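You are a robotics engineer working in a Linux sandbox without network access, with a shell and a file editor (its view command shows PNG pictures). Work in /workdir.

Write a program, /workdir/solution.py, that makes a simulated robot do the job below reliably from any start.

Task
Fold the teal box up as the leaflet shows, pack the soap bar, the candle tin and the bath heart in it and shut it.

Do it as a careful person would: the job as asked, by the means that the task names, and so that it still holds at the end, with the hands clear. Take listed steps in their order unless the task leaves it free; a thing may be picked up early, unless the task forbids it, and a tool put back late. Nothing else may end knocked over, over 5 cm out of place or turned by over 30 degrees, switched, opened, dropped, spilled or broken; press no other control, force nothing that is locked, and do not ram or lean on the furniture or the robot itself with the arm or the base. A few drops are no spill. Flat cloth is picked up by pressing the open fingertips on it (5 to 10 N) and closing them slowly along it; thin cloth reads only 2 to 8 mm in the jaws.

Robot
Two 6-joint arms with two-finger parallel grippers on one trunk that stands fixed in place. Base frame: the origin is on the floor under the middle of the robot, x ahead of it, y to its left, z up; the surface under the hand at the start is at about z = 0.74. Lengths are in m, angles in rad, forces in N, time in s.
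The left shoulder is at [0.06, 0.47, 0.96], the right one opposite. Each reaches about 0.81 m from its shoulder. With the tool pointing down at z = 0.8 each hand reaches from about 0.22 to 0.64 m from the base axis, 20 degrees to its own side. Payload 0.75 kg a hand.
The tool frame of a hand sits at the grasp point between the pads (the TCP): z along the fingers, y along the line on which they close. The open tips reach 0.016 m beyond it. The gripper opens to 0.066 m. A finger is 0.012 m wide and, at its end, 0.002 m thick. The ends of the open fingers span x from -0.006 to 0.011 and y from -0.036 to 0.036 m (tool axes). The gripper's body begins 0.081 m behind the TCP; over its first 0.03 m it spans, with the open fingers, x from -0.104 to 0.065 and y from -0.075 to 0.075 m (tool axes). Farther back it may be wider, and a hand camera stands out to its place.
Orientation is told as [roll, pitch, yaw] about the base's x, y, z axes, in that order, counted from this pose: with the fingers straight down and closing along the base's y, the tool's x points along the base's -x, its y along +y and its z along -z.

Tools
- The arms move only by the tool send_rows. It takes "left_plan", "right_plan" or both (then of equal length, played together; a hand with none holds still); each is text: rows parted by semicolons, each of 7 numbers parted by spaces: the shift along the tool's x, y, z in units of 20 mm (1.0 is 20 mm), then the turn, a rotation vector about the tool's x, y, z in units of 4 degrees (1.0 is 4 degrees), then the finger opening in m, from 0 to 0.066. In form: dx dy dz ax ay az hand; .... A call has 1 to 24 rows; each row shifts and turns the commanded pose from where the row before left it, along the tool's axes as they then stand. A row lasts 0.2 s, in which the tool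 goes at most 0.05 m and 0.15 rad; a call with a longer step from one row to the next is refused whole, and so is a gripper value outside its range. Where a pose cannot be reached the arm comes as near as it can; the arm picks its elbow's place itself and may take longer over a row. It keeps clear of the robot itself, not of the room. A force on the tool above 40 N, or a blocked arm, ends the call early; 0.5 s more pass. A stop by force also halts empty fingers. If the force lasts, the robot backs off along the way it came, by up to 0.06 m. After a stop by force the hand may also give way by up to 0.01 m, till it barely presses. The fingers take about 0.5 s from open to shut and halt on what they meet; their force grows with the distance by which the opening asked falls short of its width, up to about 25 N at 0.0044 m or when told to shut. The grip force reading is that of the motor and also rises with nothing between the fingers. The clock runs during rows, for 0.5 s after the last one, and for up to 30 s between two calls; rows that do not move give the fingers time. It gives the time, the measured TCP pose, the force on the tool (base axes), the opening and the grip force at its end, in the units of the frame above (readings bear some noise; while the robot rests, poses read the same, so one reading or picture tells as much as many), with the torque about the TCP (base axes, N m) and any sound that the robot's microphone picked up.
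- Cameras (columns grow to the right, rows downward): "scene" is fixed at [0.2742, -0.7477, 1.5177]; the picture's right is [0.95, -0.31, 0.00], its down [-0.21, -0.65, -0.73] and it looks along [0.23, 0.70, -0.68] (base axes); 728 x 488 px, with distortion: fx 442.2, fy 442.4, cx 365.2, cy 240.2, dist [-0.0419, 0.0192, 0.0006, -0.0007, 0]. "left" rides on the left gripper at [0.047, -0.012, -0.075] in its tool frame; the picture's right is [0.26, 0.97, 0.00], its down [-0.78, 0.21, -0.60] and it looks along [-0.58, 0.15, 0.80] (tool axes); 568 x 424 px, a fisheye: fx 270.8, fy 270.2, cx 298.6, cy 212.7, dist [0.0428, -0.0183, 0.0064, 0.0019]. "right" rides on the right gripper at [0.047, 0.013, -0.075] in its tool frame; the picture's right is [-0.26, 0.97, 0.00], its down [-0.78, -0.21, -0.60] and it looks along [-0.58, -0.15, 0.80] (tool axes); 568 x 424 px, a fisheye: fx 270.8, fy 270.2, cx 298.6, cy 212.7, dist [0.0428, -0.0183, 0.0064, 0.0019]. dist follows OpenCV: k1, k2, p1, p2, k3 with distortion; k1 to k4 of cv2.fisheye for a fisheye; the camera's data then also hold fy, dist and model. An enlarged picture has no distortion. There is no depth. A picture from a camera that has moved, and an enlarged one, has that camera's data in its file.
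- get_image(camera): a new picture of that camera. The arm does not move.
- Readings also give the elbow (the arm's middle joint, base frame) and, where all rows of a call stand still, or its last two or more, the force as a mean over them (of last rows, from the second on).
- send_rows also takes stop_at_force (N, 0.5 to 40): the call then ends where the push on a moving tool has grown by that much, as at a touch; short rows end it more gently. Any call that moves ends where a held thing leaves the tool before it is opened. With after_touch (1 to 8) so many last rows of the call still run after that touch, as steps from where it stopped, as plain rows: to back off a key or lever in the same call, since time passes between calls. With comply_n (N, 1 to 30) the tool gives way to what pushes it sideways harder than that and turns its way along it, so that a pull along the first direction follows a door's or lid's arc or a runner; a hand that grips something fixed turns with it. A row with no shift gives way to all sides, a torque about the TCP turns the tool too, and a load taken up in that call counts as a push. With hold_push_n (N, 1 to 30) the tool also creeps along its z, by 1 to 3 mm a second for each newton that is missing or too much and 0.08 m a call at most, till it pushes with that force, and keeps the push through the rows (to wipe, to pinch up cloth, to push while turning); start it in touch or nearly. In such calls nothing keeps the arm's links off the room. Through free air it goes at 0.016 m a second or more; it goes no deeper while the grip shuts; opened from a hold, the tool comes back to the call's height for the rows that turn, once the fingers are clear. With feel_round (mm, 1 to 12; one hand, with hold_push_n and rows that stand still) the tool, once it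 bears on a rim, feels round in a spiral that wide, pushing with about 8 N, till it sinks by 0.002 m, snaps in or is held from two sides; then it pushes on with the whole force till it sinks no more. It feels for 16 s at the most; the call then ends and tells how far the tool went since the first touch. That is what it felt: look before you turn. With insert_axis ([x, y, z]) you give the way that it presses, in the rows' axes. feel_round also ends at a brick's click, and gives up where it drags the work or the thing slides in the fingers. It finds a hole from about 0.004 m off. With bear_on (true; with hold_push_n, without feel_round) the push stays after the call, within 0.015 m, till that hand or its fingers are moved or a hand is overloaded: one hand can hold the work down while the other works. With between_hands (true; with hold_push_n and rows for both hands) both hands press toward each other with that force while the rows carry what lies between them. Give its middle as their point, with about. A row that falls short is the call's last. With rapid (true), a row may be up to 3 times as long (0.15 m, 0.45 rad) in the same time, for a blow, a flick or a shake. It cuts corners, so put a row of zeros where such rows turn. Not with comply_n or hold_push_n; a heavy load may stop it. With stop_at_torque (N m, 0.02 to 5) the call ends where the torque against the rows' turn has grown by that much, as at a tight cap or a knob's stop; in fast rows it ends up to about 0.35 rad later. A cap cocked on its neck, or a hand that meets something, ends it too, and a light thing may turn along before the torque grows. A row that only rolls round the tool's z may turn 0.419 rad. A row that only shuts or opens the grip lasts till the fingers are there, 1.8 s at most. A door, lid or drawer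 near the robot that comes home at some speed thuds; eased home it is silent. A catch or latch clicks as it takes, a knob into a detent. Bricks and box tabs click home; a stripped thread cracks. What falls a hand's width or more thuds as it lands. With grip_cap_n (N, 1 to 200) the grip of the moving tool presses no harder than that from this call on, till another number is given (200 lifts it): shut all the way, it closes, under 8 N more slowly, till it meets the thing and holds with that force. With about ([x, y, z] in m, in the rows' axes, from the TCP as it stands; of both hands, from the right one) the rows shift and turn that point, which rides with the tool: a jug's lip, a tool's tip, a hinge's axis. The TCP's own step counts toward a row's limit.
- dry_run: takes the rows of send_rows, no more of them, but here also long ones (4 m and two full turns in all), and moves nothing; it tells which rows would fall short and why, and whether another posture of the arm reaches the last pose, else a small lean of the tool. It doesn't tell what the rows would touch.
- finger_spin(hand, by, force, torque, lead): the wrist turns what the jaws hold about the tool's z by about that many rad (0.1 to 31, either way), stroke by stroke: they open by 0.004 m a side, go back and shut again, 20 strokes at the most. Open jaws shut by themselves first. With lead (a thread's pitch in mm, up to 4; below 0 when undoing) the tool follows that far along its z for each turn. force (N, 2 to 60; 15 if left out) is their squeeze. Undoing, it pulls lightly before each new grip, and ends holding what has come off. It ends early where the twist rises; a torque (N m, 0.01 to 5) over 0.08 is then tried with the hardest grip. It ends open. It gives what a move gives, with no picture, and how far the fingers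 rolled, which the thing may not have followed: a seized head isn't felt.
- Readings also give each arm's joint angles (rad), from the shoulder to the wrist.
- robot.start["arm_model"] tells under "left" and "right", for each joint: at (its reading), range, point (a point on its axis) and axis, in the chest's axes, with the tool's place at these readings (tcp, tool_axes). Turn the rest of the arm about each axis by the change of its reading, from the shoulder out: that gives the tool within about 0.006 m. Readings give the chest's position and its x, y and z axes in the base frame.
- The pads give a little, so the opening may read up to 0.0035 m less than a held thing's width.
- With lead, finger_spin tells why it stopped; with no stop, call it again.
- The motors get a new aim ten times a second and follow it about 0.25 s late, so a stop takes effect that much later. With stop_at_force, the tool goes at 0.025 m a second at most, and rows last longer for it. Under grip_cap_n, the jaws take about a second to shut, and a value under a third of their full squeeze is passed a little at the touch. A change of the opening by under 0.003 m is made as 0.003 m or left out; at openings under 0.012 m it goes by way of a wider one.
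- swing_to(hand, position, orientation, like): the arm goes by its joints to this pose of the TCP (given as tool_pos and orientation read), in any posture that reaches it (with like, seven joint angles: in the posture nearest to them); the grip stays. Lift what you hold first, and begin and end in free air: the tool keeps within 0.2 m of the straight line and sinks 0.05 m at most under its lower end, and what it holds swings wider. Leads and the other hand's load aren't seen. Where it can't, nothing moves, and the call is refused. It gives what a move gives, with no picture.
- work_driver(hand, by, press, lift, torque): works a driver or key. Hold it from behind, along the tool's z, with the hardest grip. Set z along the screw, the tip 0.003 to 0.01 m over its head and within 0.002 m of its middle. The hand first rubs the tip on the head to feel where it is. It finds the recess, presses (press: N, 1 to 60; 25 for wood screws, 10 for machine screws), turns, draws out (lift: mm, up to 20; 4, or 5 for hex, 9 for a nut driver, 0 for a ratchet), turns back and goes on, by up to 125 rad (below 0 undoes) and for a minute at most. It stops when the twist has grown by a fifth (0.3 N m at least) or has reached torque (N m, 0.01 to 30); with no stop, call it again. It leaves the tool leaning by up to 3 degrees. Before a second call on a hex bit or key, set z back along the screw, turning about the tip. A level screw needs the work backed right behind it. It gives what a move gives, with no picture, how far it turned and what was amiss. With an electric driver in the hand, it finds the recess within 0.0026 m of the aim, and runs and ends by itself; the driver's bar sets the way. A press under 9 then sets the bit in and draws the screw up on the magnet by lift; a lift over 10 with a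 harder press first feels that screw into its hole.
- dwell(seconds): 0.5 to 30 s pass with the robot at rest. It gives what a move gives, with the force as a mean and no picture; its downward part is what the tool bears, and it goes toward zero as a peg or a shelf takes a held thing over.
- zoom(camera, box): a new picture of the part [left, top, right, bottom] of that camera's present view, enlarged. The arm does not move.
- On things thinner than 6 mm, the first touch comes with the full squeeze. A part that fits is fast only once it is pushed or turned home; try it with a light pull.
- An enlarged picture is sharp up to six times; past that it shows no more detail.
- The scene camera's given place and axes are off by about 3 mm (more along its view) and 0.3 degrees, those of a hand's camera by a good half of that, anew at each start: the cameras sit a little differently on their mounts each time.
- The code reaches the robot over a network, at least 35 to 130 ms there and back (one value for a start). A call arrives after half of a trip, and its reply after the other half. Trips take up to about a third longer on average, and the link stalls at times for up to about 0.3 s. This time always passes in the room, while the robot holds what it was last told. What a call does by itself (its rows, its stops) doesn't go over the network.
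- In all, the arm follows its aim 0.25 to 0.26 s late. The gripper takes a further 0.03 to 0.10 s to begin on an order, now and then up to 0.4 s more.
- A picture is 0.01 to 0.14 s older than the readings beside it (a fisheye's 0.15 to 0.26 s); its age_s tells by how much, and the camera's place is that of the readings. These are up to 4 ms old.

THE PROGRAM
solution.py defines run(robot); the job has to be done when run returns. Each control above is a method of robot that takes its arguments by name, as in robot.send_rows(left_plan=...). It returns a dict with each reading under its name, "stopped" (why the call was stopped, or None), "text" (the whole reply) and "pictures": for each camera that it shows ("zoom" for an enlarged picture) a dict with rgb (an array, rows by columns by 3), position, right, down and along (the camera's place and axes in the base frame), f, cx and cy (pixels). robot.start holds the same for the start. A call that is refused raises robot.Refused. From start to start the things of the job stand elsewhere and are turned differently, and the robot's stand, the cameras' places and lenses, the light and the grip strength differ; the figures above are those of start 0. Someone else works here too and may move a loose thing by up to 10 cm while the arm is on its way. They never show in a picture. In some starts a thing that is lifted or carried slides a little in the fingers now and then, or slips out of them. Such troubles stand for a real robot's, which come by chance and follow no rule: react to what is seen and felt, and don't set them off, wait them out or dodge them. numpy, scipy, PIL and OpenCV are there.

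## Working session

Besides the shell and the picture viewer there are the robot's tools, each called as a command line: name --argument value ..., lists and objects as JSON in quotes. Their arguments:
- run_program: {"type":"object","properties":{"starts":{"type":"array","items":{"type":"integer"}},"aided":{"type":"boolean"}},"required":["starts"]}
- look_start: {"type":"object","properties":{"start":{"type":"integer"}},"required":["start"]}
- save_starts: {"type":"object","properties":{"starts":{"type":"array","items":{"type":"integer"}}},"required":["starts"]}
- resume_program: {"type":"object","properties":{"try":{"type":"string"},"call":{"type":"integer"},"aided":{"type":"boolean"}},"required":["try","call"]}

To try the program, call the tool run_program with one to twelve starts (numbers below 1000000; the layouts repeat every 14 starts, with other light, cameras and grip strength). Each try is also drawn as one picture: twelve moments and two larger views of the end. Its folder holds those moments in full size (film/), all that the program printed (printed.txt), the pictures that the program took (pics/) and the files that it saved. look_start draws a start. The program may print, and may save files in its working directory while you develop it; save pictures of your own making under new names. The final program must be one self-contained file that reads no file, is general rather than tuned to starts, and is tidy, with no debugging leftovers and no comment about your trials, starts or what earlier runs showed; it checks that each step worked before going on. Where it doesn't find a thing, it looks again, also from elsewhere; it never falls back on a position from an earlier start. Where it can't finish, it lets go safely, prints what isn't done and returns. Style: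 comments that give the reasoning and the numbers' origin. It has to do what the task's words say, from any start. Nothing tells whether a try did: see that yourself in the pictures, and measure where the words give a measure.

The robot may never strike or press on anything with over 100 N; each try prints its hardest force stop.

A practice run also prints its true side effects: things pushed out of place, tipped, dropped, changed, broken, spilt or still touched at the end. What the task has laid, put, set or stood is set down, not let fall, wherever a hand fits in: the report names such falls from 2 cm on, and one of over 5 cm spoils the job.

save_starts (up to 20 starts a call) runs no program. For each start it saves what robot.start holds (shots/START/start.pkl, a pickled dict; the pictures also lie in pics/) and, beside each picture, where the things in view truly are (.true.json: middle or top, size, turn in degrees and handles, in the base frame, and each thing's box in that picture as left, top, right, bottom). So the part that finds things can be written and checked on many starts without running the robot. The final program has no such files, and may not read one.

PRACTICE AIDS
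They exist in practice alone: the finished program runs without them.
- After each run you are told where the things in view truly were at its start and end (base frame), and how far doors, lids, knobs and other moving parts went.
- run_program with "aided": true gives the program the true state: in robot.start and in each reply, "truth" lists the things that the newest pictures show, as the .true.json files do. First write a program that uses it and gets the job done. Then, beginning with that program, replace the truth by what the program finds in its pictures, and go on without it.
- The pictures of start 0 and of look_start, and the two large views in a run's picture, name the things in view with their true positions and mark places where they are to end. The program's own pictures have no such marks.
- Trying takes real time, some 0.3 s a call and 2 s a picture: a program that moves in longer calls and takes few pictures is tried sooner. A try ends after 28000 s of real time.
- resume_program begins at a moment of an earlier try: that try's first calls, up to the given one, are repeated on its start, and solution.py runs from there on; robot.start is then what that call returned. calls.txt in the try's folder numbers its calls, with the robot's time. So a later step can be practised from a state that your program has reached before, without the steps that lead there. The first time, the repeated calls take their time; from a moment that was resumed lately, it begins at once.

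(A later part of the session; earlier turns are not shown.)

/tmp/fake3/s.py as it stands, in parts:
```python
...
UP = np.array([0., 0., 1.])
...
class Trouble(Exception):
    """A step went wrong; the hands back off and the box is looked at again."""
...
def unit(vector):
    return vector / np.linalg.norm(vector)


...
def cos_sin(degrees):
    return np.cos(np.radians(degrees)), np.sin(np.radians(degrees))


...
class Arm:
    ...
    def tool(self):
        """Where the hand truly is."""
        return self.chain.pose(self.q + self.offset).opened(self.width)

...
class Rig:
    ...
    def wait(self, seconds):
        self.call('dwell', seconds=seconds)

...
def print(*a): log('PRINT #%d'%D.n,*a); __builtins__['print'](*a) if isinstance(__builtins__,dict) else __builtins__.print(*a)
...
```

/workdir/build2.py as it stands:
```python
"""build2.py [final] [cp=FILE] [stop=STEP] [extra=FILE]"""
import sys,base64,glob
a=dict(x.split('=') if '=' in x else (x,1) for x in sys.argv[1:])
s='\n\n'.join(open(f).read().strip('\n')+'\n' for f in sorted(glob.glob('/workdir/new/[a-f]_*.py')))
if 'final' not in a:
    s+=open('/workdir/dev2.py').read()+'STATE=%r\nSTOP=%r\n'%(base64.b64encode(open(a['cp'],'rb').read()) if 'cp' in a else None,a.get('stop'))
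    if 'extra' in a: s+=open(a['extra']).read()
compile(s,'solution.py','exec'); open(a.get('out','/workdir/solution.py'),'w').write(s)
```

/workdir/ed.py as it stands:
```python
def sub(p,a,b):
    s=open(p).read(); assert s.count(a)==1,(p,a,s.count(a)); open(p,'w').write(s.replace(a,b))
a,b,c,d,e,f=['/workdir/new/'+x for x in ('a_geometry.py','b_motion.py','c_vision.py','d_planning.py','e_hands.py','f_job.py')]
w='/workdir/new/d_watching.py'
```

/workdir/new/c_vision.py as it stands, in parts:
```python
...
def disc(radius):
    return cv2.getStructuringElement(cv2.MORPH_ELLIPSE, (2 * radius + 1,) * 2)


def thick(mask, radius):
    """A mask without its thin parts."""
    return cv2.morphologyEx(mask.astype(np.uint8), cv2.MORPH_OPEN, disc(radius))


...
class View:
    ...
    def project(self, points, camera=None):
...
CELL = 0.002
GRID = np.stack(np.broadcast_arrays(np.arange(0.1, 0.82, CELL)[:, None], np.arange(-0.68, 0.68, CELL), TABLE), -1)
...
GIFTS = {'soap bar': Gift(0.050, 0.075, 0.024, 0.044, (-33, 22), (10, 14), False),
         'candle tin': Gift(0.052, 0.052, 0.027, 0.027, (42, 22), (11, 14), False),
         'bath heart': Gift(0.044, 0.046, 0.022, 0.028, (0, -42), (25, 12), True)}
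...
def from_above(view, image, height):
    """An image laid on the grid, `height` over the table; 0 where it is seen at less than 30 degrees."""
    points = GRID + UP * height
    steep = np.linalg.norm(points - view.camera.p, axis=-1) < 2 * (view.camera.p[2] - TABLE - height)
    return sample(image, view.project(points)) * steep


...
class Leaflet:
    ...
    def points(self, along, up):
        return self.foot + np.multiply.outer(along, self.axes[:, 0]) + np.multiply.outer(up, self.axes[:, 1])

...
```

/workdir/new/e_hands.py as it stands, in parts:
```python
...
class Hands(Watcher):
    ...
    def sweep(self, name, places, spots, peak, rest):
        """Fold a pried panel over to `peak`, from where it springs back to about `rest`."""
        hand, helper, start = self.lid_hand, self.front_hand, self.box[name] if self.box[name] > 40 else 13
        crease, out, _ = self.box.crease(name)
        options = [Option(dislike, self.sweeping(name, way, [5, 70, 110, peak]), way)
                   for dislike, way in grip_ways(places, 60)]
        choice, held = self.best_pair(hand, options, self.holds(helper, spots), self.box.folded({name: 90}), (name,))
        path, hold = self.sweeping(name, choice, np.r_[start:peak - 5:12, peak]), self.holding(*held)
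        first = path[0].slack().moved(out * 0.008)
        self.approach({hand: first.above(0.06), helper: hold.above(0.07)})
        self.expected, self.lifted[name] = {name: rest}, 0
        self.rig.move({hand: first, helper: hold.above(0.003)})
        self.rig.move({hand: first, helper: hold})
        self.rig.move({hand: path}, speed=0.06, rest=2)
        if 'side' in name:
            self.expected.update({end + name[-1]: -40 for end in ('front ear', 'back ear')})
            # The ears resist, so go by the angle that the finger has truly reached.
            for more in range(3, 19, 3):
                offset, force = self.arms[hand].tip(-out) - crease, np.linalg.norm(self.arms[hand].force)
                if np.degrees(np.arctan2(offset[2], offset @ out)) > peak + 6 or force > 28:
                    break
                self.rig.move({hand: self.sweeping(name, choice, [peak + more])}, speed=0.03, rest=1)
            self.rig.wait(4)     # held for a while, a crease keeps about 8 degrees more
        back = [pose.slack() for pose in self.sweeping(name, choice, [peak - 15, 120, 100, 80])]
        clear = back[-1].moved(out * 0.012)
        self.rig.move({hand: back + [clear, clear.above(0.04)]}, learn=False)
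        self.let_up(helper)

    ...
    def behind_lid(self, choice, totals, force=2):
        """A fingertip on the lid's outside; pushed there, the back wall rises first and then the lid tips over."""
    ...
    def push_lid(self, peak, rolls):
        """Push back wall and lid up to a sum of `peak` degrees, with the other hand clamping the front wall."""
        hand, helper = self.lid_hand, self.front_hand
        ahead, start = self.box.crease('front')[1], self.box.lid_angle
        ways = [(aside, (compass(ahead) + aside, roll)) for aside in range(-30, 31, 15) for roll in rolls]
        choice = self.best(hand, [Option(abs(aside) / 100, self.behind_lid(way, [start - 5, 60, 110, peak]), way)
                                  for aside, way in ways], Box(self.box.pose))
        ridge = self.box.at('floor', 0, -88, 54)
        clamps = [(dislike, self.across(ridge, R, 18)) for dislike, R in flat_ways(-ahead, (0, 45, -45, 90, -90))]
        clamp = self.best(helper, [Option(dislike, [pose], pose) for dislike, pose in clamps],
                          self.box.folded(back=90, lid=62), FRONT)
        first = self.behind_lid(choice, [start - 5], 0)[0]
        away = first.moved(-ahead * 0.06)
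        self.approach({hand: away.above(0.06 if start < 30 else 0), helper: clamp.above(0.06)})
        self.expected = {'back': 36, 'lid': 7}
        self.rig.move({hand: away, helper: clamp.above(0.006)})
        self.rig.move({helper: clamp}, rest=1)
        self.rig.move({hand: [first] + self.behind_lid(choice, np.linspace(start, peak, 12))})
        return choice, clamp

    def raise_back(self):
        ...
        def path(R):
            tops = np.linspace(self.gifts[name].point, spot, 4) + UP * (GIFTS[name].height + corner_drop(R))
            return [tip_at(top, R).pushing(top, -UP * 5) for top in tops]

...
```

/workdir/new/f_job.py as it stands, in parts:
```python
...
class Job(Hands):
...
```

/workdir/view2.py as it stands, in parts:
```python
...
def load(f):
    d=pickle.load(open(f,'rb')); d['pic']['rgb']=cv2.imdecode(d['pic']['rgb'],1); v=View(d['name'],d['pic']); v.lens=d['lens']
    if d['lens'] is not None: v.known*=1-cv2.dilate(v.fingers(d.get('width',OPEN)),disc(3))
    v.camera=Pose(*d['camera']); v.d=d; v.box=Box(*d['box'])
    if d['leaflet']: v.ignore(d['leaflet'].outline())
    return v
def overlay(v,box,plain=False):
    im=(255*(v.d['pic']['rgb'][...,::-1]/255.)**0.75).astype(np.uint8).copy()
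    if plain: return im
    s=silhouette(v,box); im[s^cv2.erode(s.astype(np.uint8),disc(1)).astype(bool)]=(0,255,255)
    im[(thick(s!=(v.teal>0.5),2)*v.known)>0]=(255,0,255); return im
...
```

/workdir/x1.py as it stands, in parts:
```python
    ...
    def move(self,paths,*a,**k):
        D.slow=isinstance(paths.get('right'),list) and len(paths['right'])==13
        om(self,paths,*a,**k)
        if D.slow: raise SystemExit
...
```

View /workdir/pics/s.png

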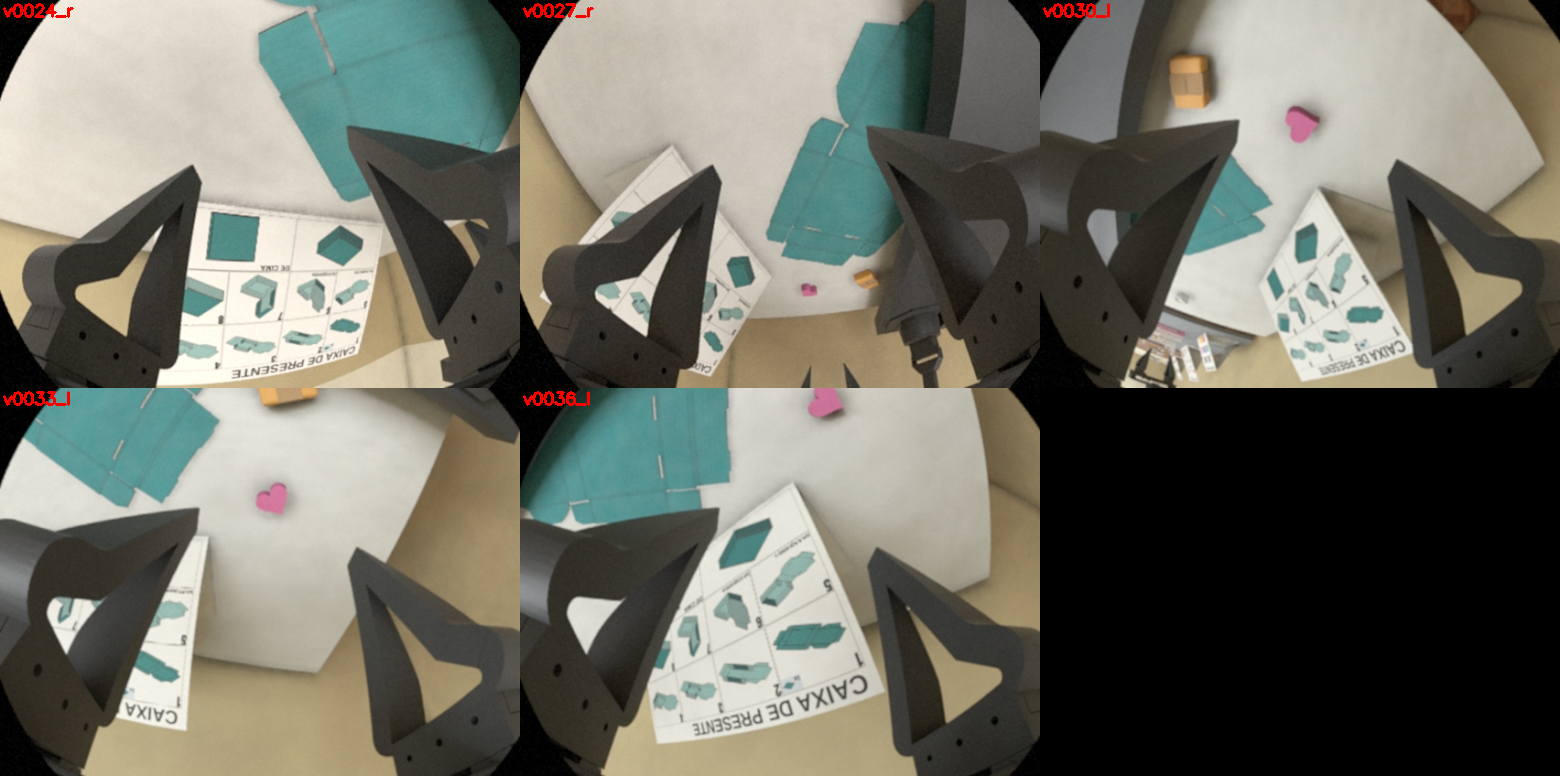

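resume_program --try "063_start99" --call 426 --aided true

```text
start 99: the program ran to its end; ended at 869 s after 20 calls; force stops 0; side effects: flat box lid is still touched; flat box roll is still touched; picture: runs/064_start99/film.png
truly, at the start (base frame, m): teal box middle [0.387, 0.162, 0.741], turned -168.0 degrees; soap bar middle [0.552, 0.415, 0.752], turned 126.0 degrees; teal box inside top [0.387, 0.16, 0.743], turned -168.0 degrees; candle tin middle [0.442, -0.313, 0.753], turned 90.0 degrees; bath heart middle [0.461, 0.416, 0.751], turned -27.0 degrees; teal box right back ear middle [0.302, 0.024, 0.741], turned to 0.0 degrees (shut 90.0, open 0.0); teal box right side middle [0.277, 0.138, 0.741], turned to 0.0 degrees (shut 90.0, open 0.0); teal box right lid wing middle [0.337, -0.087, 0.741], turned to 0.0 degrees (shut 90.0, open 0.0); teal box back wall middle [0.412, 0.047, 0.741], turned to -0.0 degrees (shut 90.0, open 0.0); teal box lid middle [0.436, -0.062, 0.741], turned to 0.0 degrees (shut 90.0, open 0.0); teal box inner wall middle [0.35, 0.332, 0.741], turned to 0.0 degrees (shut 90.0, open 0.0); teal box right front ear middle [0.252, 0.253, 0.741], turned to -0.0 degrees (shut 90.0, open 0.0); teal box left back ear middle [0.521, 0.071, 0.741], turned to 0.0 degrees (shut 90.0, open 0.0); teal box wall top middle [0.356, 0.304, 0.741], turned to -0.0 degrees (shut 90.0, open 0.0); teal box lid flap middle [0.459, -0.167, 0.741], turned to 0.0 degrees (shut 90.0, open 0.0); teal box left front ear middle [0.471, 0.3, 0.741], turned to -0.0 degrees (shut 90.0, open 0.0)
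truly, at the end (base frame, m): teal box middle [0.385, 0.038, 0.741], turned -179.0 degrees; teal box wall top middle [0.384, 0.125, 0.792], turned to 93.9 degrees (shut 90.0, open 0.0); teal box lid middle [0.385, 0.004, 0.858], turned to 40.3 degrees (shut 90.0, open 0.0); teal box front wall middle [0.384, 0.129, 0.767], turned to 90.5 degrees (shut 90.0, open 0.0); teal box left lid wing middle [0.467, 0.022, 0.847], turned to 88.7 degrees (shut 90.0, open 0.0); teal box lid flap middle [0.384, 0.081, 0.918], turned to 62.4 degrees (shut 90.0, open 0.0); teal box right lid wing middle [0.302, 0.02, 0.847], turned to 87.6 degrees (shut 90.0, open 0.0); teal box back wall middle [0.386, -0.053, 0.767], turned to 90.6 degrees (shut 90.0, open 0.0); teal box left side middle [0.471, 0.039, 0.767], turned to 89.7 degrees (shut 90.0, open 0.0); teal box right side middle [0.299, 0.037, 0.767], turned to 91.4 degrees (shut 90.0, open 0.0); teal box left back ear middle [0.444, -0.048, 0.767], turned to 92.8 degrees (shut 90.0, open 0.0); teal box right back ear middle [0.328, -0.049, 0.766], turned to 93.6 degrees (shut 90.0, open 0.0); leaflet middle [0.739, 0.032, 0.873], turned -78.0 degrees
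truly, parts that move: teal box right back ear turns from 90 (shut) to 0 (open) degrees: 0 at the start, -56.4 to 172 on the way, 93.6 at the end; teal box right side turns from 90 (shut) to 0 (open) degrees: 0 at the start, 0 to 154.2 on the way, 91.4 at the end; teal box right lid wing turns from 90 (shut) to 0 (open) degrees: 0 at the start, 0 to 170.9 on the way, 87.6 at the end; teal box back wall turns from 90 (shut) to 0 (open) degrees: -0 at the start, -0.1 to 90.6 on the way, 90.6 at the end; teal box lid turns from 90 (shut) to 0 (open) degrees: 0 at the start, -1.3 to 40.3 on the way, 40.3 at the end; teal box inner wall turns from 90 (shut) to 0 (open) degrees: 0 at the start, 0 to 109.2 on the way, 85.3 at the end; teal box right front ear turns from 90 (shut) to 0 (open) degrees: -0 at the start, -56.4 to 172 on the way, 90.7 at the end; teal box left back ear turns from 90 (shut) to 0 (open) degrees: 0 at the start, -34.8 to 170.2 on the way, 92.8 at the end
```

```bash
cd /workdir && cat lib2.py | head; cat > t14.py <<'EOF'
from view2 import *
def dbg(view,name):
    gift,(red,green,blue)=GIFTS[name],np.moveaxis(view.rgb,-1,0)
    colour=((red - blue > 0.17 * red + 0.11) & (red - green > 0.12 * red + 0.02) & (green - blue > 0.25 * (red - blue)))
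    colour=thick(colour,2)
    low, high = from_above(view, colour, 0.001) > 0.5, from_above(view, colour, gift.height - 0.001) > 0.5
    ground = from_above(view, view.table | (view.teal > 0.5), 0.001) > 0.5
    count, labels = cv2.connectedComponents(low.astype(np.uint8))
    lines = np.array([[*cos_sin(angle), 0] for angle in range(0, 180, 3)])
    for label in range(1,count):
        patch=labels==label; points=GRID[patch&high]
        if len(points)<50: continue
        border = (cv2.dilate(patch.astype(np.uint8), disc(6)) > cv2.dilate(patch.astype(np.uint8), disc(3)))
        middle=points.mean(0); along, aside = (points - middle) @ lines.T, (points - middle) @ np.cross(UP, lines).T
        width, at_pads = np.ptp(along, axis=0), np.ptp(along * (np.abs(aside) < 0.005), axis=0)
        best=(width+2*(width-at_pads)).argmin()
        print(middle[:2].round(3),'area %.2f w %.0f l %.0f ground %.2f'%(len(points)*CELL**2/(gift.width*gift.length),width[best]*1000+2,np.ptp(aside[:,best])*1000,ground[border].mean()))
    return colour
if __name__=='__main__':
  ims=[]
  for n in (3,4,26,30,39,42):
    v=load(glob.glob('runs/063_start103/v%04d_*'%n)[0]); print(n); c=dbg(v,'soap bar')
    im=overlay(v,None,True); im[c>cv2.erode(c,disc(1))]=(255,0,0); p=v.project(np.array([.231,.29,.75])).astype(int)
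    ims.append(cv2.resize(cv2.getRectSubPix(im,(130,130),(float(p[0]),float(p[1]))),(390,390)))
  cv2.imwrite('pics/s.png',np.vstack([np.hstack(ims[:3]),np.hstack(ims[3:])]))
EOF
python3 t14.py
```

```text
import glob,os
exec(''.join(open(f).read() for f in sorted(glob.glob('/workdir/new/[a-f]_*.py'))))
import pickle,json,time
np.set_printoptions(precision=1,suppress=True,linewidth=200)
def start_of(k): return pickle.load(open(f'/workdir/shots/{k}/start.pkl','rb'))
def truth_of(k):
    T={}
    for f in glob.glob(f'/workdir/shots/{k}/pics/*.true.json'):
        d=json.load(open(f)); d=d if isinstance(d,list) else d.get('things',d)
        T.update({t['name']:t for t in d})
3
[0.2 0.3] area 0.35 w 38 l 52 ground 0.37
4
[0.2 0.3] area 0.59 w 49 l 63 ground 0.35
26
[0.2 0.3] area 0.11 w 18 l 40 ground 0.37
30
[0.2 0.3] area 0.96 w 53 l 74 ground 0.42
[0.5 0.6] area 0.34 w 36 l 62 ground 0.34
[0.6 0.6] area 3.97 w 98 l 276 ground 0.37
39
[0.3 0.6] area 2.25 w 82 l 184 ground 0.31
[0.2 0.3] area 0.34 w 30 l 73 ground 0.51
42
[0.3 0.6] area 9.02 w 130 l 394 ground 0.42
[0.6 0.6] area 3.52 w 118 l 234 ground 0.39
```

View /workdir/pics/s.png

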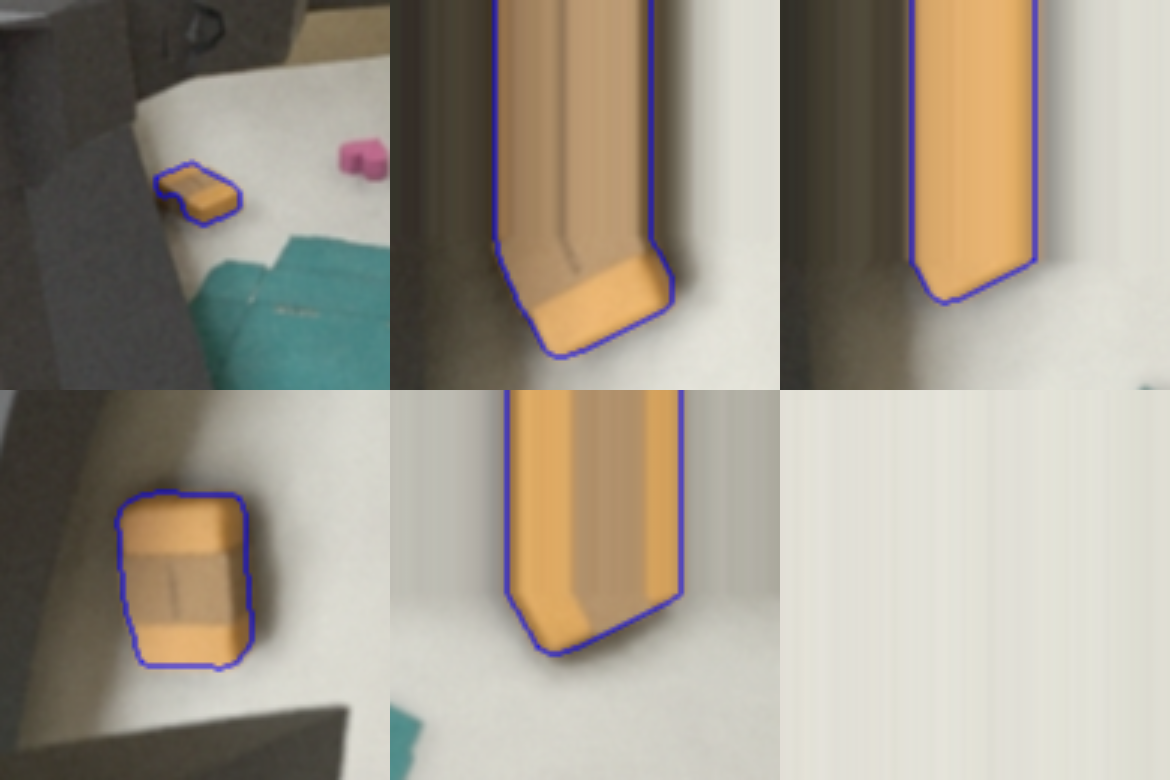

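```bash
cd /workdir && grep -v "^#\|plan\|wrongness" runs/064_start99/log.txt | cut -c1-330 | head -12; grep -h "shut\|wR\|wL" runs/06[0-2]*/log.txt | grep -o "w[RL] [89][0-9][/0-9]*\|w[RL] 10[0-9][/0-9]*" | tr '\n' ' '; python3 view2.py 3 520 run=063_start104 409 418 427 436 440 406 plain
```

```text
{'flap': 62.5, 'top': 92.7, 'front': 89.5, 'inner': 86.5, 'front earR': 89.6, 'front earL': 89.6, 'sideR': 91.5, 'sideL': 89.6, 'lid': 6.0, 'wingR': 88.3, 'wingL': 88.7}
434 {'flap': 62.5, 'lid': 6.0, 'wL': 88.7, 'wR': 88.3, 'sL': 89.7, 'sR': 91.5} [-2.7 -0.7  0.4]
436 {'flap': 62.5, 'lid': 6.7, 'wL': 88.7, 'wR': 88.3, 'sL': 89.7, 'sR': 91.5} [-0.6 -0.9 -2.2]
438 {'flap': 62.5, 'lid': 9.4, 'wL': 88.7, 'wR': 88.3, 'sL': 89.7, 'sR': 91.5} [-1.6 -2.1  0.1]
440 {'flap': 62.5, 'lid': 11.7, 'wL': 88.7, 'wR': 88.3, 'sL': 89.7, 'sR': 91.5} [-1.8 -2.4  0.2]
442 {'flap': 62.5, 'lid': 23.8, 'wL': 88.7, 'wR': 88.3, 'sL': 89.7, 'sR': 91.5} [-2.2 -2.6  1.4]
444 {'lid': 40.0, 'wL': 88.7, 'flap': 62.4, 'wR': 88.3, 'back': 90.5, 'sL': 89.7} [ 0.1 -1.8  6.7]
446 {'lid': 40.3, 'wL': 88.7, 'flap': 62.4, 'wR': 87.7, 'back': 90.6, 'sL': 89.7} [-12.5 -18.1  25.1]
stopped on purpose
end #446 869 s {('fold the sideL', 'preparing'): 4, 'fold the sideL': 3}
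wR 92/90 wL 90/90 wL 89/90 wR 91/90 wR 89/89 wL 90/90 wR 92/90 wL 88/89 wR 98/90 wR 98/90 wR 98/90 wR 98/90 wR 91/89 wL 88/89 wL 96/89 wL 96/89 wR 89/86 wL 89/89 wR 92/90 wL 90/90 wR 93/91 wL 90/91 wR 92/90 wL 89/90 wL 91/90 wR 91/91 wR 92/90 wL 90/90 wR 91/90 wL 90/89 wR 91/89 wL 90/89 wR 91/90 wL 88/88 
```

View /workdir/pics/s.png

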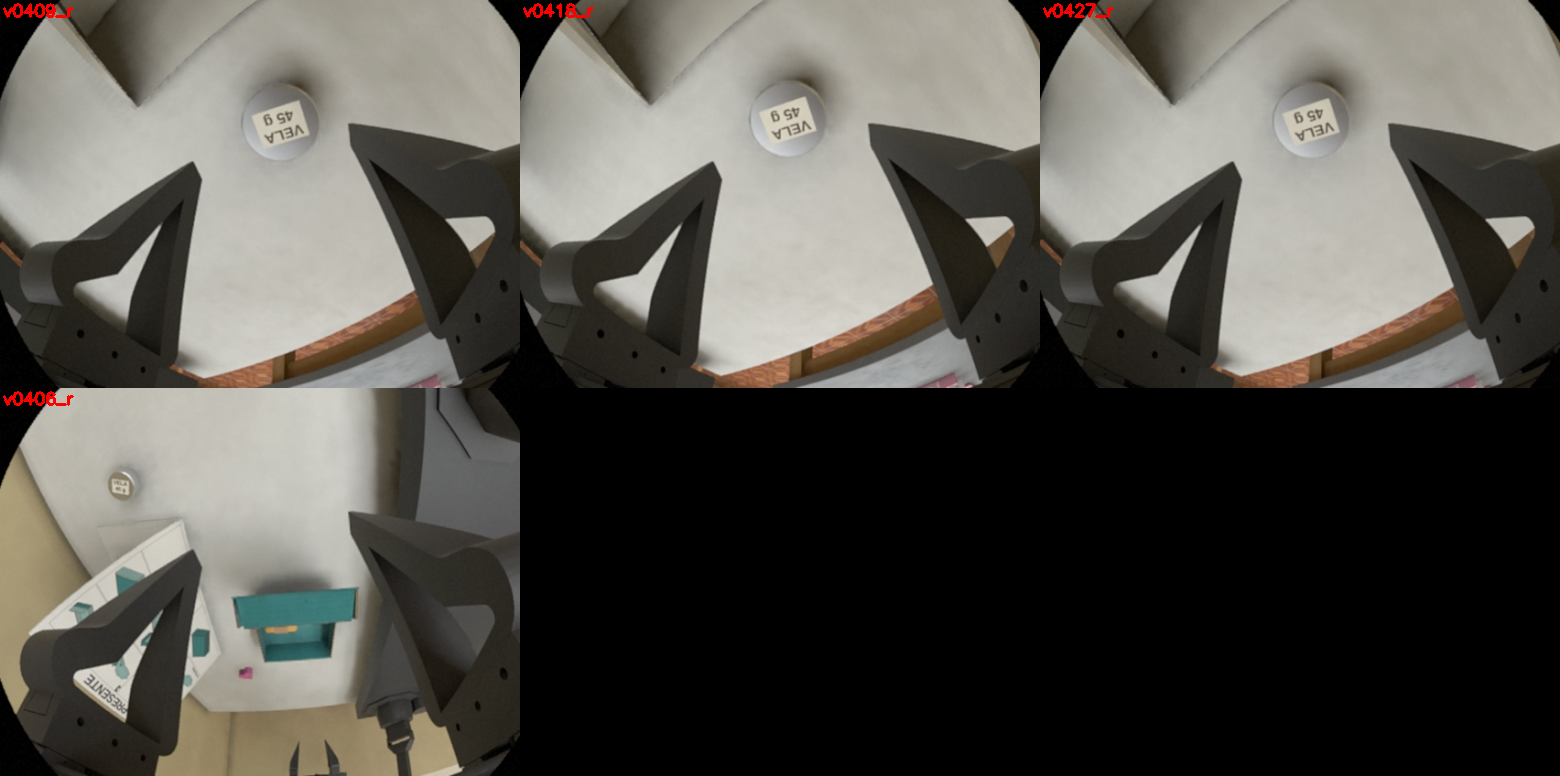

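```bash
cd /workdir && cat > r3.py <<'EOF'
from ed import *
sub(e,"""            self.rig.wait(4)     # held for a while, a crease keeps about 8 degrees more
""","""        if name != 'flap':
            self.rig.wait(4 if 'side' in name else 2)     # held for a while, a crease keeps 2 degrees more a second
""")
sub(e,"""        self.rig.move({hand: [first] + self.behind_lid(choice, np.linspace(start, peak, 12))})
        return choice, clamp
""","""        path = [first] + self.behind_lid(choice, np.linspace(start, peak, 12))
        for part in (path[:-3], path[-3:-1], path[-1:]):
            self.rig.move({hand: part})
            if (part[-1].p - self.arms[hand].tool().p) @ unit(part[-1].load[:3]) > 0.016:
                raise Trouble('something is in the way of the lid')
        return choice, clamp
""")
EOF
python3 r3.py && cat > x2.py <<'EOF'
Job.wary=0
EOF
python3 build2.py cp=runs/063_start99/cp0278.pkl; ls t*.py | tr '\n' ' '; ls runs/*/v*.pkl | wc -l; nproc
```

```text
t1.py t10.py t11.py t12.py t13.py t14.py t2.py t3.py t4.py t5.py t6.py t7.py t8.py t9.py t_find.py t_pry.py t_pry2.py t_soap.py t_soap2.py t_wr.py tr.py tt.py 4606
2
```

resume_program --try "063_start99" --call 278 --aided true

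```text
start 99: the program ran to its end; ended at 1175 s after 319 calls; force stops 7, the hardest at 49 N; side effects: none; picture: runs/065_start99/film.png
truly, at the start (base frame, m): teal box middle [0.387, 0.162, 0.741], turned -168.0 degrees; soap bar middle [0.552, 0.415, 0.752], turned 126.0 degrees; teal box inside top [0.387, 0.16, 0.743], turned -168.0 degrees; candle tin middle [0.442, -0.313, 0.753], turned 90.0 degrees; bath heart middle [0.461, 0.416, 0.751], turned -27.0 degrees; teal box right back ear middle [0.302, 0.024, 0.741], turned to 0.0 degrees (shut 90.0, open 0.0); teal box right side middle [0.277, 0.138, 0.741], turned to 0.0 degrees (shut 90.0, open 0.0); teal box right lid wing middle [0.337, -0.087, 0.741], turned to 0.0 degrees (shut 90.0, open 0.0); teal box back wall middle [0.412, 0.047, 0.741], turned to -0.0 degrees (shut 90.0, open 0.0); teal box lid middle [0.436, -0.062, 0.741], turned to 0.0 degrees (shut 90.0, open 0.0); teal box inner wall middle [0.35, 0.332, 0.741], turned to 0.0 degrees (shut 90.0, open 0.0); teal box right front ear middle [0.252, 0.253, 0.741], turned to -0.0 degrees (shut 90.0, open 0.0); teal box left back ear middle [0.521, 0.071, 0.741], turned to 0.0 degrees (shut 90.0, open 0.0); teal box wall top middle [0.356, 0.304, 0.741], turned to -0.0 degrees (shut 90.0, open 0.0); teal box lid flap middle [0.459, -0.167, 0.741], turned to 0.0 degrees (shut 90.0, open 0.0); teal box left front ear middle [0.471, 0.3, 0.741], turned to -0.0 degrees (shut 90.0, open 0.0)
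truly, at the end (base frame, m): teal box middle [0.397, 0.056, 0.741], turned -167.0 degrees; soap bar middle [0.437, 0.022, 0.755], turned 12.0 degrees; teal box inside top [0.398, 0.054, 0.743], turned -167.0 degrees; candle tin middle [0.367, 0.013, 0.756], turned -167.0 degrees; bath heart middle [0.393, 0.083, 0.754], turned -33.0 degrees; teal box wall top middle [0.378, 0.142, 0.792], turned to 93.9 degrees (shut 90.0, open 0.0); teal box front wall middle [0.377, 0.146, 0.767], turned to 89.5 degrees (shut 90.0, open 0.0); teal box inner wall middle [0.379, 0.139, 0.767], turned to 85.3 degrees (shut 90.0, open 0.0); teal box lid flap middle [0.415, -0.023, 0.959], turned to 64.6 degrees (shut 90.0, open 0.0); teal box right side middle [0.314, 0.037, 0.767], turned to 91.5 degrees (shut 90.0, open 0.0); teal box left side middle [0.481, 0.075, 0.767], turned to 91.5 degrees (shut 90.0, open 0.0); teal box right lid wing middle [0.34, -0.051, 0.868], turned to 96.4 degrees (shut 90.0, open 0.0); teal box left lid wing middle [0.495, -0.016, 0.868], turned to 96.4 degrees (shut 90.0, open 0.0); teal box lid middle [0.422, -0.054, 0.867], turned to 46.4 degrees (shut 90.0, open 0.0); teal box right back ear middle [0.36, -0.041, 0.766], turned to 92.9 degrees (shut 90.0, open 0.0); teal box left back ear middle [0.473, -0.018, 0.766], turned to 89.8 degrees (shut 90.0, open 0.0)
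truly, parts that move: teal box right back ear turns from 90 (shut) to 0 (open) degrees: 0 at the start, -56.4 to 172 on the way, 92.9 at the end; teal box right side turns from 90 (shut) to 0 (open) degrees: 0 at the start, 0 to 154.2 on the way, 91.5 at the end; teal box right lid wing turns from 90 (shut) to 0 (open) degrees: 0 at the start, 0 to 170.5 on the way, 96.4 at the end; teal box back wall turns from 90 (shut) to 0 (open) degrees: -0 at the start, -0.1 to 90.5 on the way, 49.9 at the end; teal box lid turns from 90 (shut) to 0 (open) degrees: 0 at the start, -1.3 to 77.6 on the way, 46.4 at the end; teal box inner wall turns from 90 (shut) to 0 (open) degrees: 0 at the start, 0 to 109.2 on the way, 85.3 at the end; teal box right front ear turns from 90 (shut) to 0 (open) degrees: -0 at the start, -56.4 to 172 on the way, 89.6 at the end; teal box left back ear turns from 90 (shut) to 0 (open) degrees: 0 at the start, -34.8 to 170.2 on the way, 89.8 at the end
Backing off: something is in the way of the lid.
Backing off: stopped in row 13 (right hand): the force on the tool passed its limit at 44 N (the readings are from after the stop); the commanded pose is now the measured one.
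Backing off: stopped in row 13 (right hand): the force on the tool passed its limit at 42 N (the readings are from after the stop); the commanded pose is now the measured one.
Backing off: something is in the way of the lid.
Backing off: stopped in row 13 (right hand): the force on the tool passed its limit at 49 N (the readings are from after the stop); the commanded pose is now the measured one.
Backing off: stopped in row 13 (right hand): the force on the tool passed its limit at 40 N (the readings are from after the stop); the commanded pose is now the measured one.
Backing off: stopped in row 13 (right hand): the force on the tool passed its limit at 40 N (the readings are from after the stop); the commanded pose is now the measured one.
Backing off: stopped in row 13 (right hand): the force on the tool passed its limit at 41 N (the readings are from after the stop); the commanded pose is now the measured one.
Backing off: something is in the way of the lid.
Backing off: stopped in row 13 (right hand): the force on the tool passed its limit at 49 N (the readings are from after the stop); the commanded pose is now the measured one.
Backing off: something is in the way of the lid.
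stuck could not shut the lid
```

```bash
cd /workdir && ./S 065_start99 | cut -c1-300 | head -24; grep -n "shut the lid" runs/065_start99/moves.txt | head -3
```

```text
--- 065_start99
#278 wingR ¦ (388,12,-177.0) e(2,0,0.8) beR 98/91 wR 97/96 soap(551,419)e4 candle(566,-359)e8 bath(453,470)e8
#292 wingL ¦ (385,12,-178.2) e(2,0,0.9) beR 98/91 wL 15/17
#304 wingL ¦ (389,22,-180.6) e(3,0,0.5) wL 98/96
#318 flap ¦ (392,24,-180.2) e(3,0,0.5) flap 14/18
#331 flap ¦ (392,25,-180.0) e(3,1,0.7) flap 63/62
#342 raise back wall back ¦ (393,24,-178.7) e(3,1,0.7) back 10 lid 1/-1
#356 raise back wall back ¦ (390,29,-178.5) e(2,-0,0.7) back 35 lid 11/6
#369 pack soap bar ¦ (389,28,-178.4) e(2,-1,0.7) candle(565,-361)e6 bath(453,470)e8 soap(428,-1)e4
#390 pack candle tin ¦ (390,28,-178.4) e(3,-2,0.7) bath(453,470)e8 soap(428,-1)e4 candle(349,2)e0
#410 pack bath heart ¦ (389,28,-178.4) e(2,-2,0.7) lid 13/6 soap(428,-1)e4 candle(349,2)e1 bath(393,62)e4
#429 shut lid ¦ (391,38,-178.3) e(2,-3,0.9) back 43 lid 53/45 flap 59/65
#456 shut lid ¦ #462 something is in the way of the lid. ¦ (388,91,-179.0) e(1,2,0.7) back 51 lid 45/46 flap 54/65 soap(426,62)e10 candle(347,65)e5 bath(391,125)e5
#467 shut lid shift_tray [ 385.   15. -180.] ¦ (385,17,-179.8) e(2,1,0.8) flap 65/65 soap(423,-13)e11 candle(344,-9)e3 bath(389,51)e5
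#477 shut lid ¦ #479 wrongness 0.009 approach:1396 ¦ #482 stopped in row 13 (right hand): the force on the tool passed its limit at 44 N  ¦ (398,26,-174.3) e(2,-0,0.4) back 47 lid 51/46 soap(439,-1)e12 candle(360,-3)e7 bath(399,60)e8
#487 shut lid ¦ #492 stopped in row 13 (right hand): the force on the tool passed its limit at 42 N  ¦ (413,30,-168.7) e(3,-0,0.5) back 49 lid 48/46 soap(456,8)e12 candle(377,-3)e5 bath(410,65)e6
#497 shut lid ¦ #502 something is in the way of the lid. ¦ (404,60,-165.0) e(2,2,0.9) back 51 lid 48/46 soap(448,40)e14 candle(370,25)e8 bath(399,94)e8
#507 shut lid ¦ #512 stopped in row 13 (right hand): the force on the tool passed its limit at 49 N  ¦ (416,63,-159.4) e(3,-2,0.5) back 44 lid 54/46 soap(462,48)e13 candle(386,25)e7 bath(408,97)e8
#517 shut lid shift_tray [ 385.   15. -180.] ¦ (387,15,-178.4) e(2,-2,1.0) soap(426,-14)e13 candle(347,-11)e7 bath(391,49)e7
#527 shut lid ¦ #532 stopped in row 13 (right hand): the force on the tool passed its limit at 40 N  ¦ (397,21,-175.0) e(2,-0,0.4) back 48 lid 50/46 soap(438,-5)e14 candle(358,-7)e8 bath(399,56)e8
#537 shut lid ¦ #542 stopped in row 13 (right hand): the force on the tool passed its limit at 40 N  ¦ (408,28,-170.9) e(3,0,0.2) back 48 lid 49/46 soap(450,4)e14 candle(371,-3)e9 bath(407,63)e8
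#547 shut lid ¦ #552 stopped in row 13 (right hand): the force on the tool passed its limit at 41 N  ¦ (416,35,-167.1) e(3,1,0.4) back 47 lid 50/46 soap(460,14)e14 candle(382,1)e9 bath(413,69)e8
#557 shut lid ¦ #562 something is in the way of the lid. ¦ (406,62,-162.8) e(3,2,0.5) back 50 lid 49/46 soap(451,45)e15 candle(374,26)e9 bath(400,96)e9
#567 shut lid shift_tray [ 385.   15. -180.] ¦ (388,21,-178.6) e(2,1,0.5) soap(426,-8)e15 candle(347,-5)e10 bath(391,56)e8
155:== #429 shut the lid 
184:== #456 shut the lid 
197:== #467 shut the lid shift_tray [ 385.   15. -180.]
```

```bash
cd /workdir && awk '/== #[0-9]+ shut the lid/{n++} n>=1 && n<=2' runs/065_start99/moves.txt | cut -c1-230
```

```text
== #429 shut the lid 
#430 travel:1242 | r uvz [  5 308 124] err [-5  7 -2] F [-1  0  2] w 0.0 sq 21 | l uvz [ -3 -79 115] err [3 2 0] F [ 0 -1  1] w 0.0 sq 21
   #431 wrongness 0.000 approach:1396
#432 push_lid:1788 | r uvz [  3 313 124] err [-3  2 -2] F [ 1  1 -2] w 0.0 sq 21 | l uvz [ -2 -77  63] err [2 0 2] F [-1  1  3] w 0.0 sq 21 lid 6
#433 push_lid:1789 | l uvz [  0 -78  55] err [ 0  0 -1] F [-6  6 22] w 0.0 sq 21 lid 6
#434 push_lid:1792 | r uvz [ -1  22 173] err [1 2 8] F [-2 -2  1] w 0.0 sq 21 lid 29
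#435 push_lid:1792 | r uvz [  0  25 113] err [0 3 6] F [0 0 4] w 0.0 sq 21 back 90 lid 46
#436 push_lid:1792 | r uvz [-1 26 99] err [1 4 8] F [-3 -2  3] w 0.0 sq 20 back 90 lid 54
#437 shut:1827 | l uvz [  -1 -146   94] err [ 1 -1 -2] F [ 2 -2 -2] w 0.0 sq 21 back 90 lid 54 flap 62
   plan shut:1828 l box=0.35
   route shut:1831 lack -16.4 legs 3
#438 travel:1242 | l uvz [   0 -146  227] err [ 0 -1 -1] F [ 0  0 -1] w 0.0 sq 21 back 90 lid 54 flap 62
#439 travel:1242 | l uvz [  4 -62 222] err [-4 -2 -3] F [-4  4  0] w 61.9 sq 0 back 90 lid 54 flap 62
#440 travel:1242 | l uvz [  0 -66 158] err [ 0  2 -3] F [0 0 1] w 61.9 sq 0 back 90 lid 54 flap 62
#441 shut:1832 | l uvz [  0 -64 128] err [0 1 2] F [0 0 2] w 61.9 sq 0 back 90 lid 60 flap 62
#442 shut:1836 | r uvz [ -3 106  47] err [3 2 7] F [-2 -1  2] w 0.0 sq 22 back 90 lid 60 flap 62
#443 shut:1838 | r uvz [-2 88 48] err [1 5 8] F [-3 -3  2] w 0.0 sq 21 back 90 lid 60 flap 62
#444 shut:1840 | l uvz [  0 -75  96] err [ 0  3 -2] F [ 2 -3 -1] w 51.3 sq 0 back 90 lid 70 flap 62
#445 shut:1840 | l uvz [  0 -51  89] err [-1  0  3] F [-2  5  2] w 51.7 sq 1 back 90 lid 70 flap 113
#446 shut:1840 | l uvz [  1 -51  82] err [-1 -1  4] F [-3  4  2] w 51.3 sq 0 back 90 lid 72 flap 114
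#447 shut:1840 | l uvz [ -1 -50  78] err [ 1 -4 10] F [-4  6  7] w 51.7 sq 2 back 90 lid 74 flap 117
#448 press_home:1859 | l uvz [ -1 -51  84] err [ 1 -9 25] F [-8  9 23] w 53.7 sq 6 back 89 lid 75 flap 110
#449 press_home:1859 | l uvz [ -1 -51  84] err [  1 -10  29] F [-8  8 37] w 53.7 sq 6 back 89 lid 76 flap 110
#451 let_up:1426 | l uvz [ -5 -39 212] err [  3 -10  51] F [ 0  0 -1] w 51.7 sq 0 back 78 lid 50 flap 65
#452 shut:1842 | r uvz [ -5 128  45] err [ 5 -5  5] F [ 2  0 -3] w 0.0 sq 21 back 49 lid 45 flap 65
#453 park:1249 | r uvz [ -4 128 100] err [ 4 -5  4] F [ 2  2 -2] w 0.0 sq 22 back 49 lid 45 flap 65
#454 travel:1242 | l uvz [  27 -181  282] err [-4 -2 39] F [ 1 -1  0] w 63.6 sq 0 | r uvz [ 39 421 300] err [  1 -12   6] F [ 0  0 -1] w 66.0 sq 0 lid 45 flap 65
==   look #456 918s (391,38,-178.3) w0.001 e(2,-3,0.9) back 43 lid 53/45 flap 59/65
   cpu 1.3
== #456 shut the lid 
#457 travel:1242 | r uvz [  6 165 205] err [-5  1 -1] F [0 0 1] w 0.0 sq 21 | l uvz [  2 -65 138] err [ -2 -12  22] F [0 0 2] w 0.0 sq 21
   #458 wrongness 0.000 approach:1396
#459 push_lid:1788 | r uvz [  1 166 207] err [-1  0  1] F [-2  0  0] w 0.0 sq 21 | l uvz [ -3 -68  83] err [ 3 -9 21] F [-2  1  3] w 0.0 sq 21 lid 45
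#460 push_lid:1789 | l uvz [  1 -76  54] err [-1 -2 -1] F [0 0 2] w 0.0 sq 21 lid 45
#461 push_lid:1792 | r uvz [ -1  16 148] err [ 0  7 26] F [-3 -6 20] w 0.0 sq 21 lid 59
#462 push_lid:1792 | r uvz [ -1  14 147] err [ 0 18 51] F [-6 -6 31] w 0.0 sq 21 lid 59
== PRINT #462 Backing off: something is in the way of the lid.
#463 back_off:2138 | l uvz [  5 -80  44] err [ -4   4 -10] F [ 1 -4 13] w 0.0 sq 21 | r uvz [ -1  13 146] err [ 0  1 -1] F [-6 -6 29] w 0.0 sq 21 lid 58
#464 back_off:2142 | l uvz [  13 -139   76] err [-12  12 -30] F [ 2 -1 -2] w 0.0 sq 21 | r uvz [  9  72 140] err [ -7  -9 -61] F [ 3  2 -3] w 0.0 sq 21 back 50 lid 46
#465 travel:1242 | l uvz [  24 -183  217] err [  1   8 -26] F [ 1  0 -2] w 66.0 sq 0 | r uvz [ 40 420 274] err [  3   1 -20] F [2 2 0] w 66.0 sq 0 lid 46
==   look #467 938s (388,91,-179.0) w0.002 e(1,2,0.7) back 51 lid 45/46 flap 54/65 soap(426,62)e10 candle(347,65)e5 bath(391,125)e5
   cpu 1.3
```

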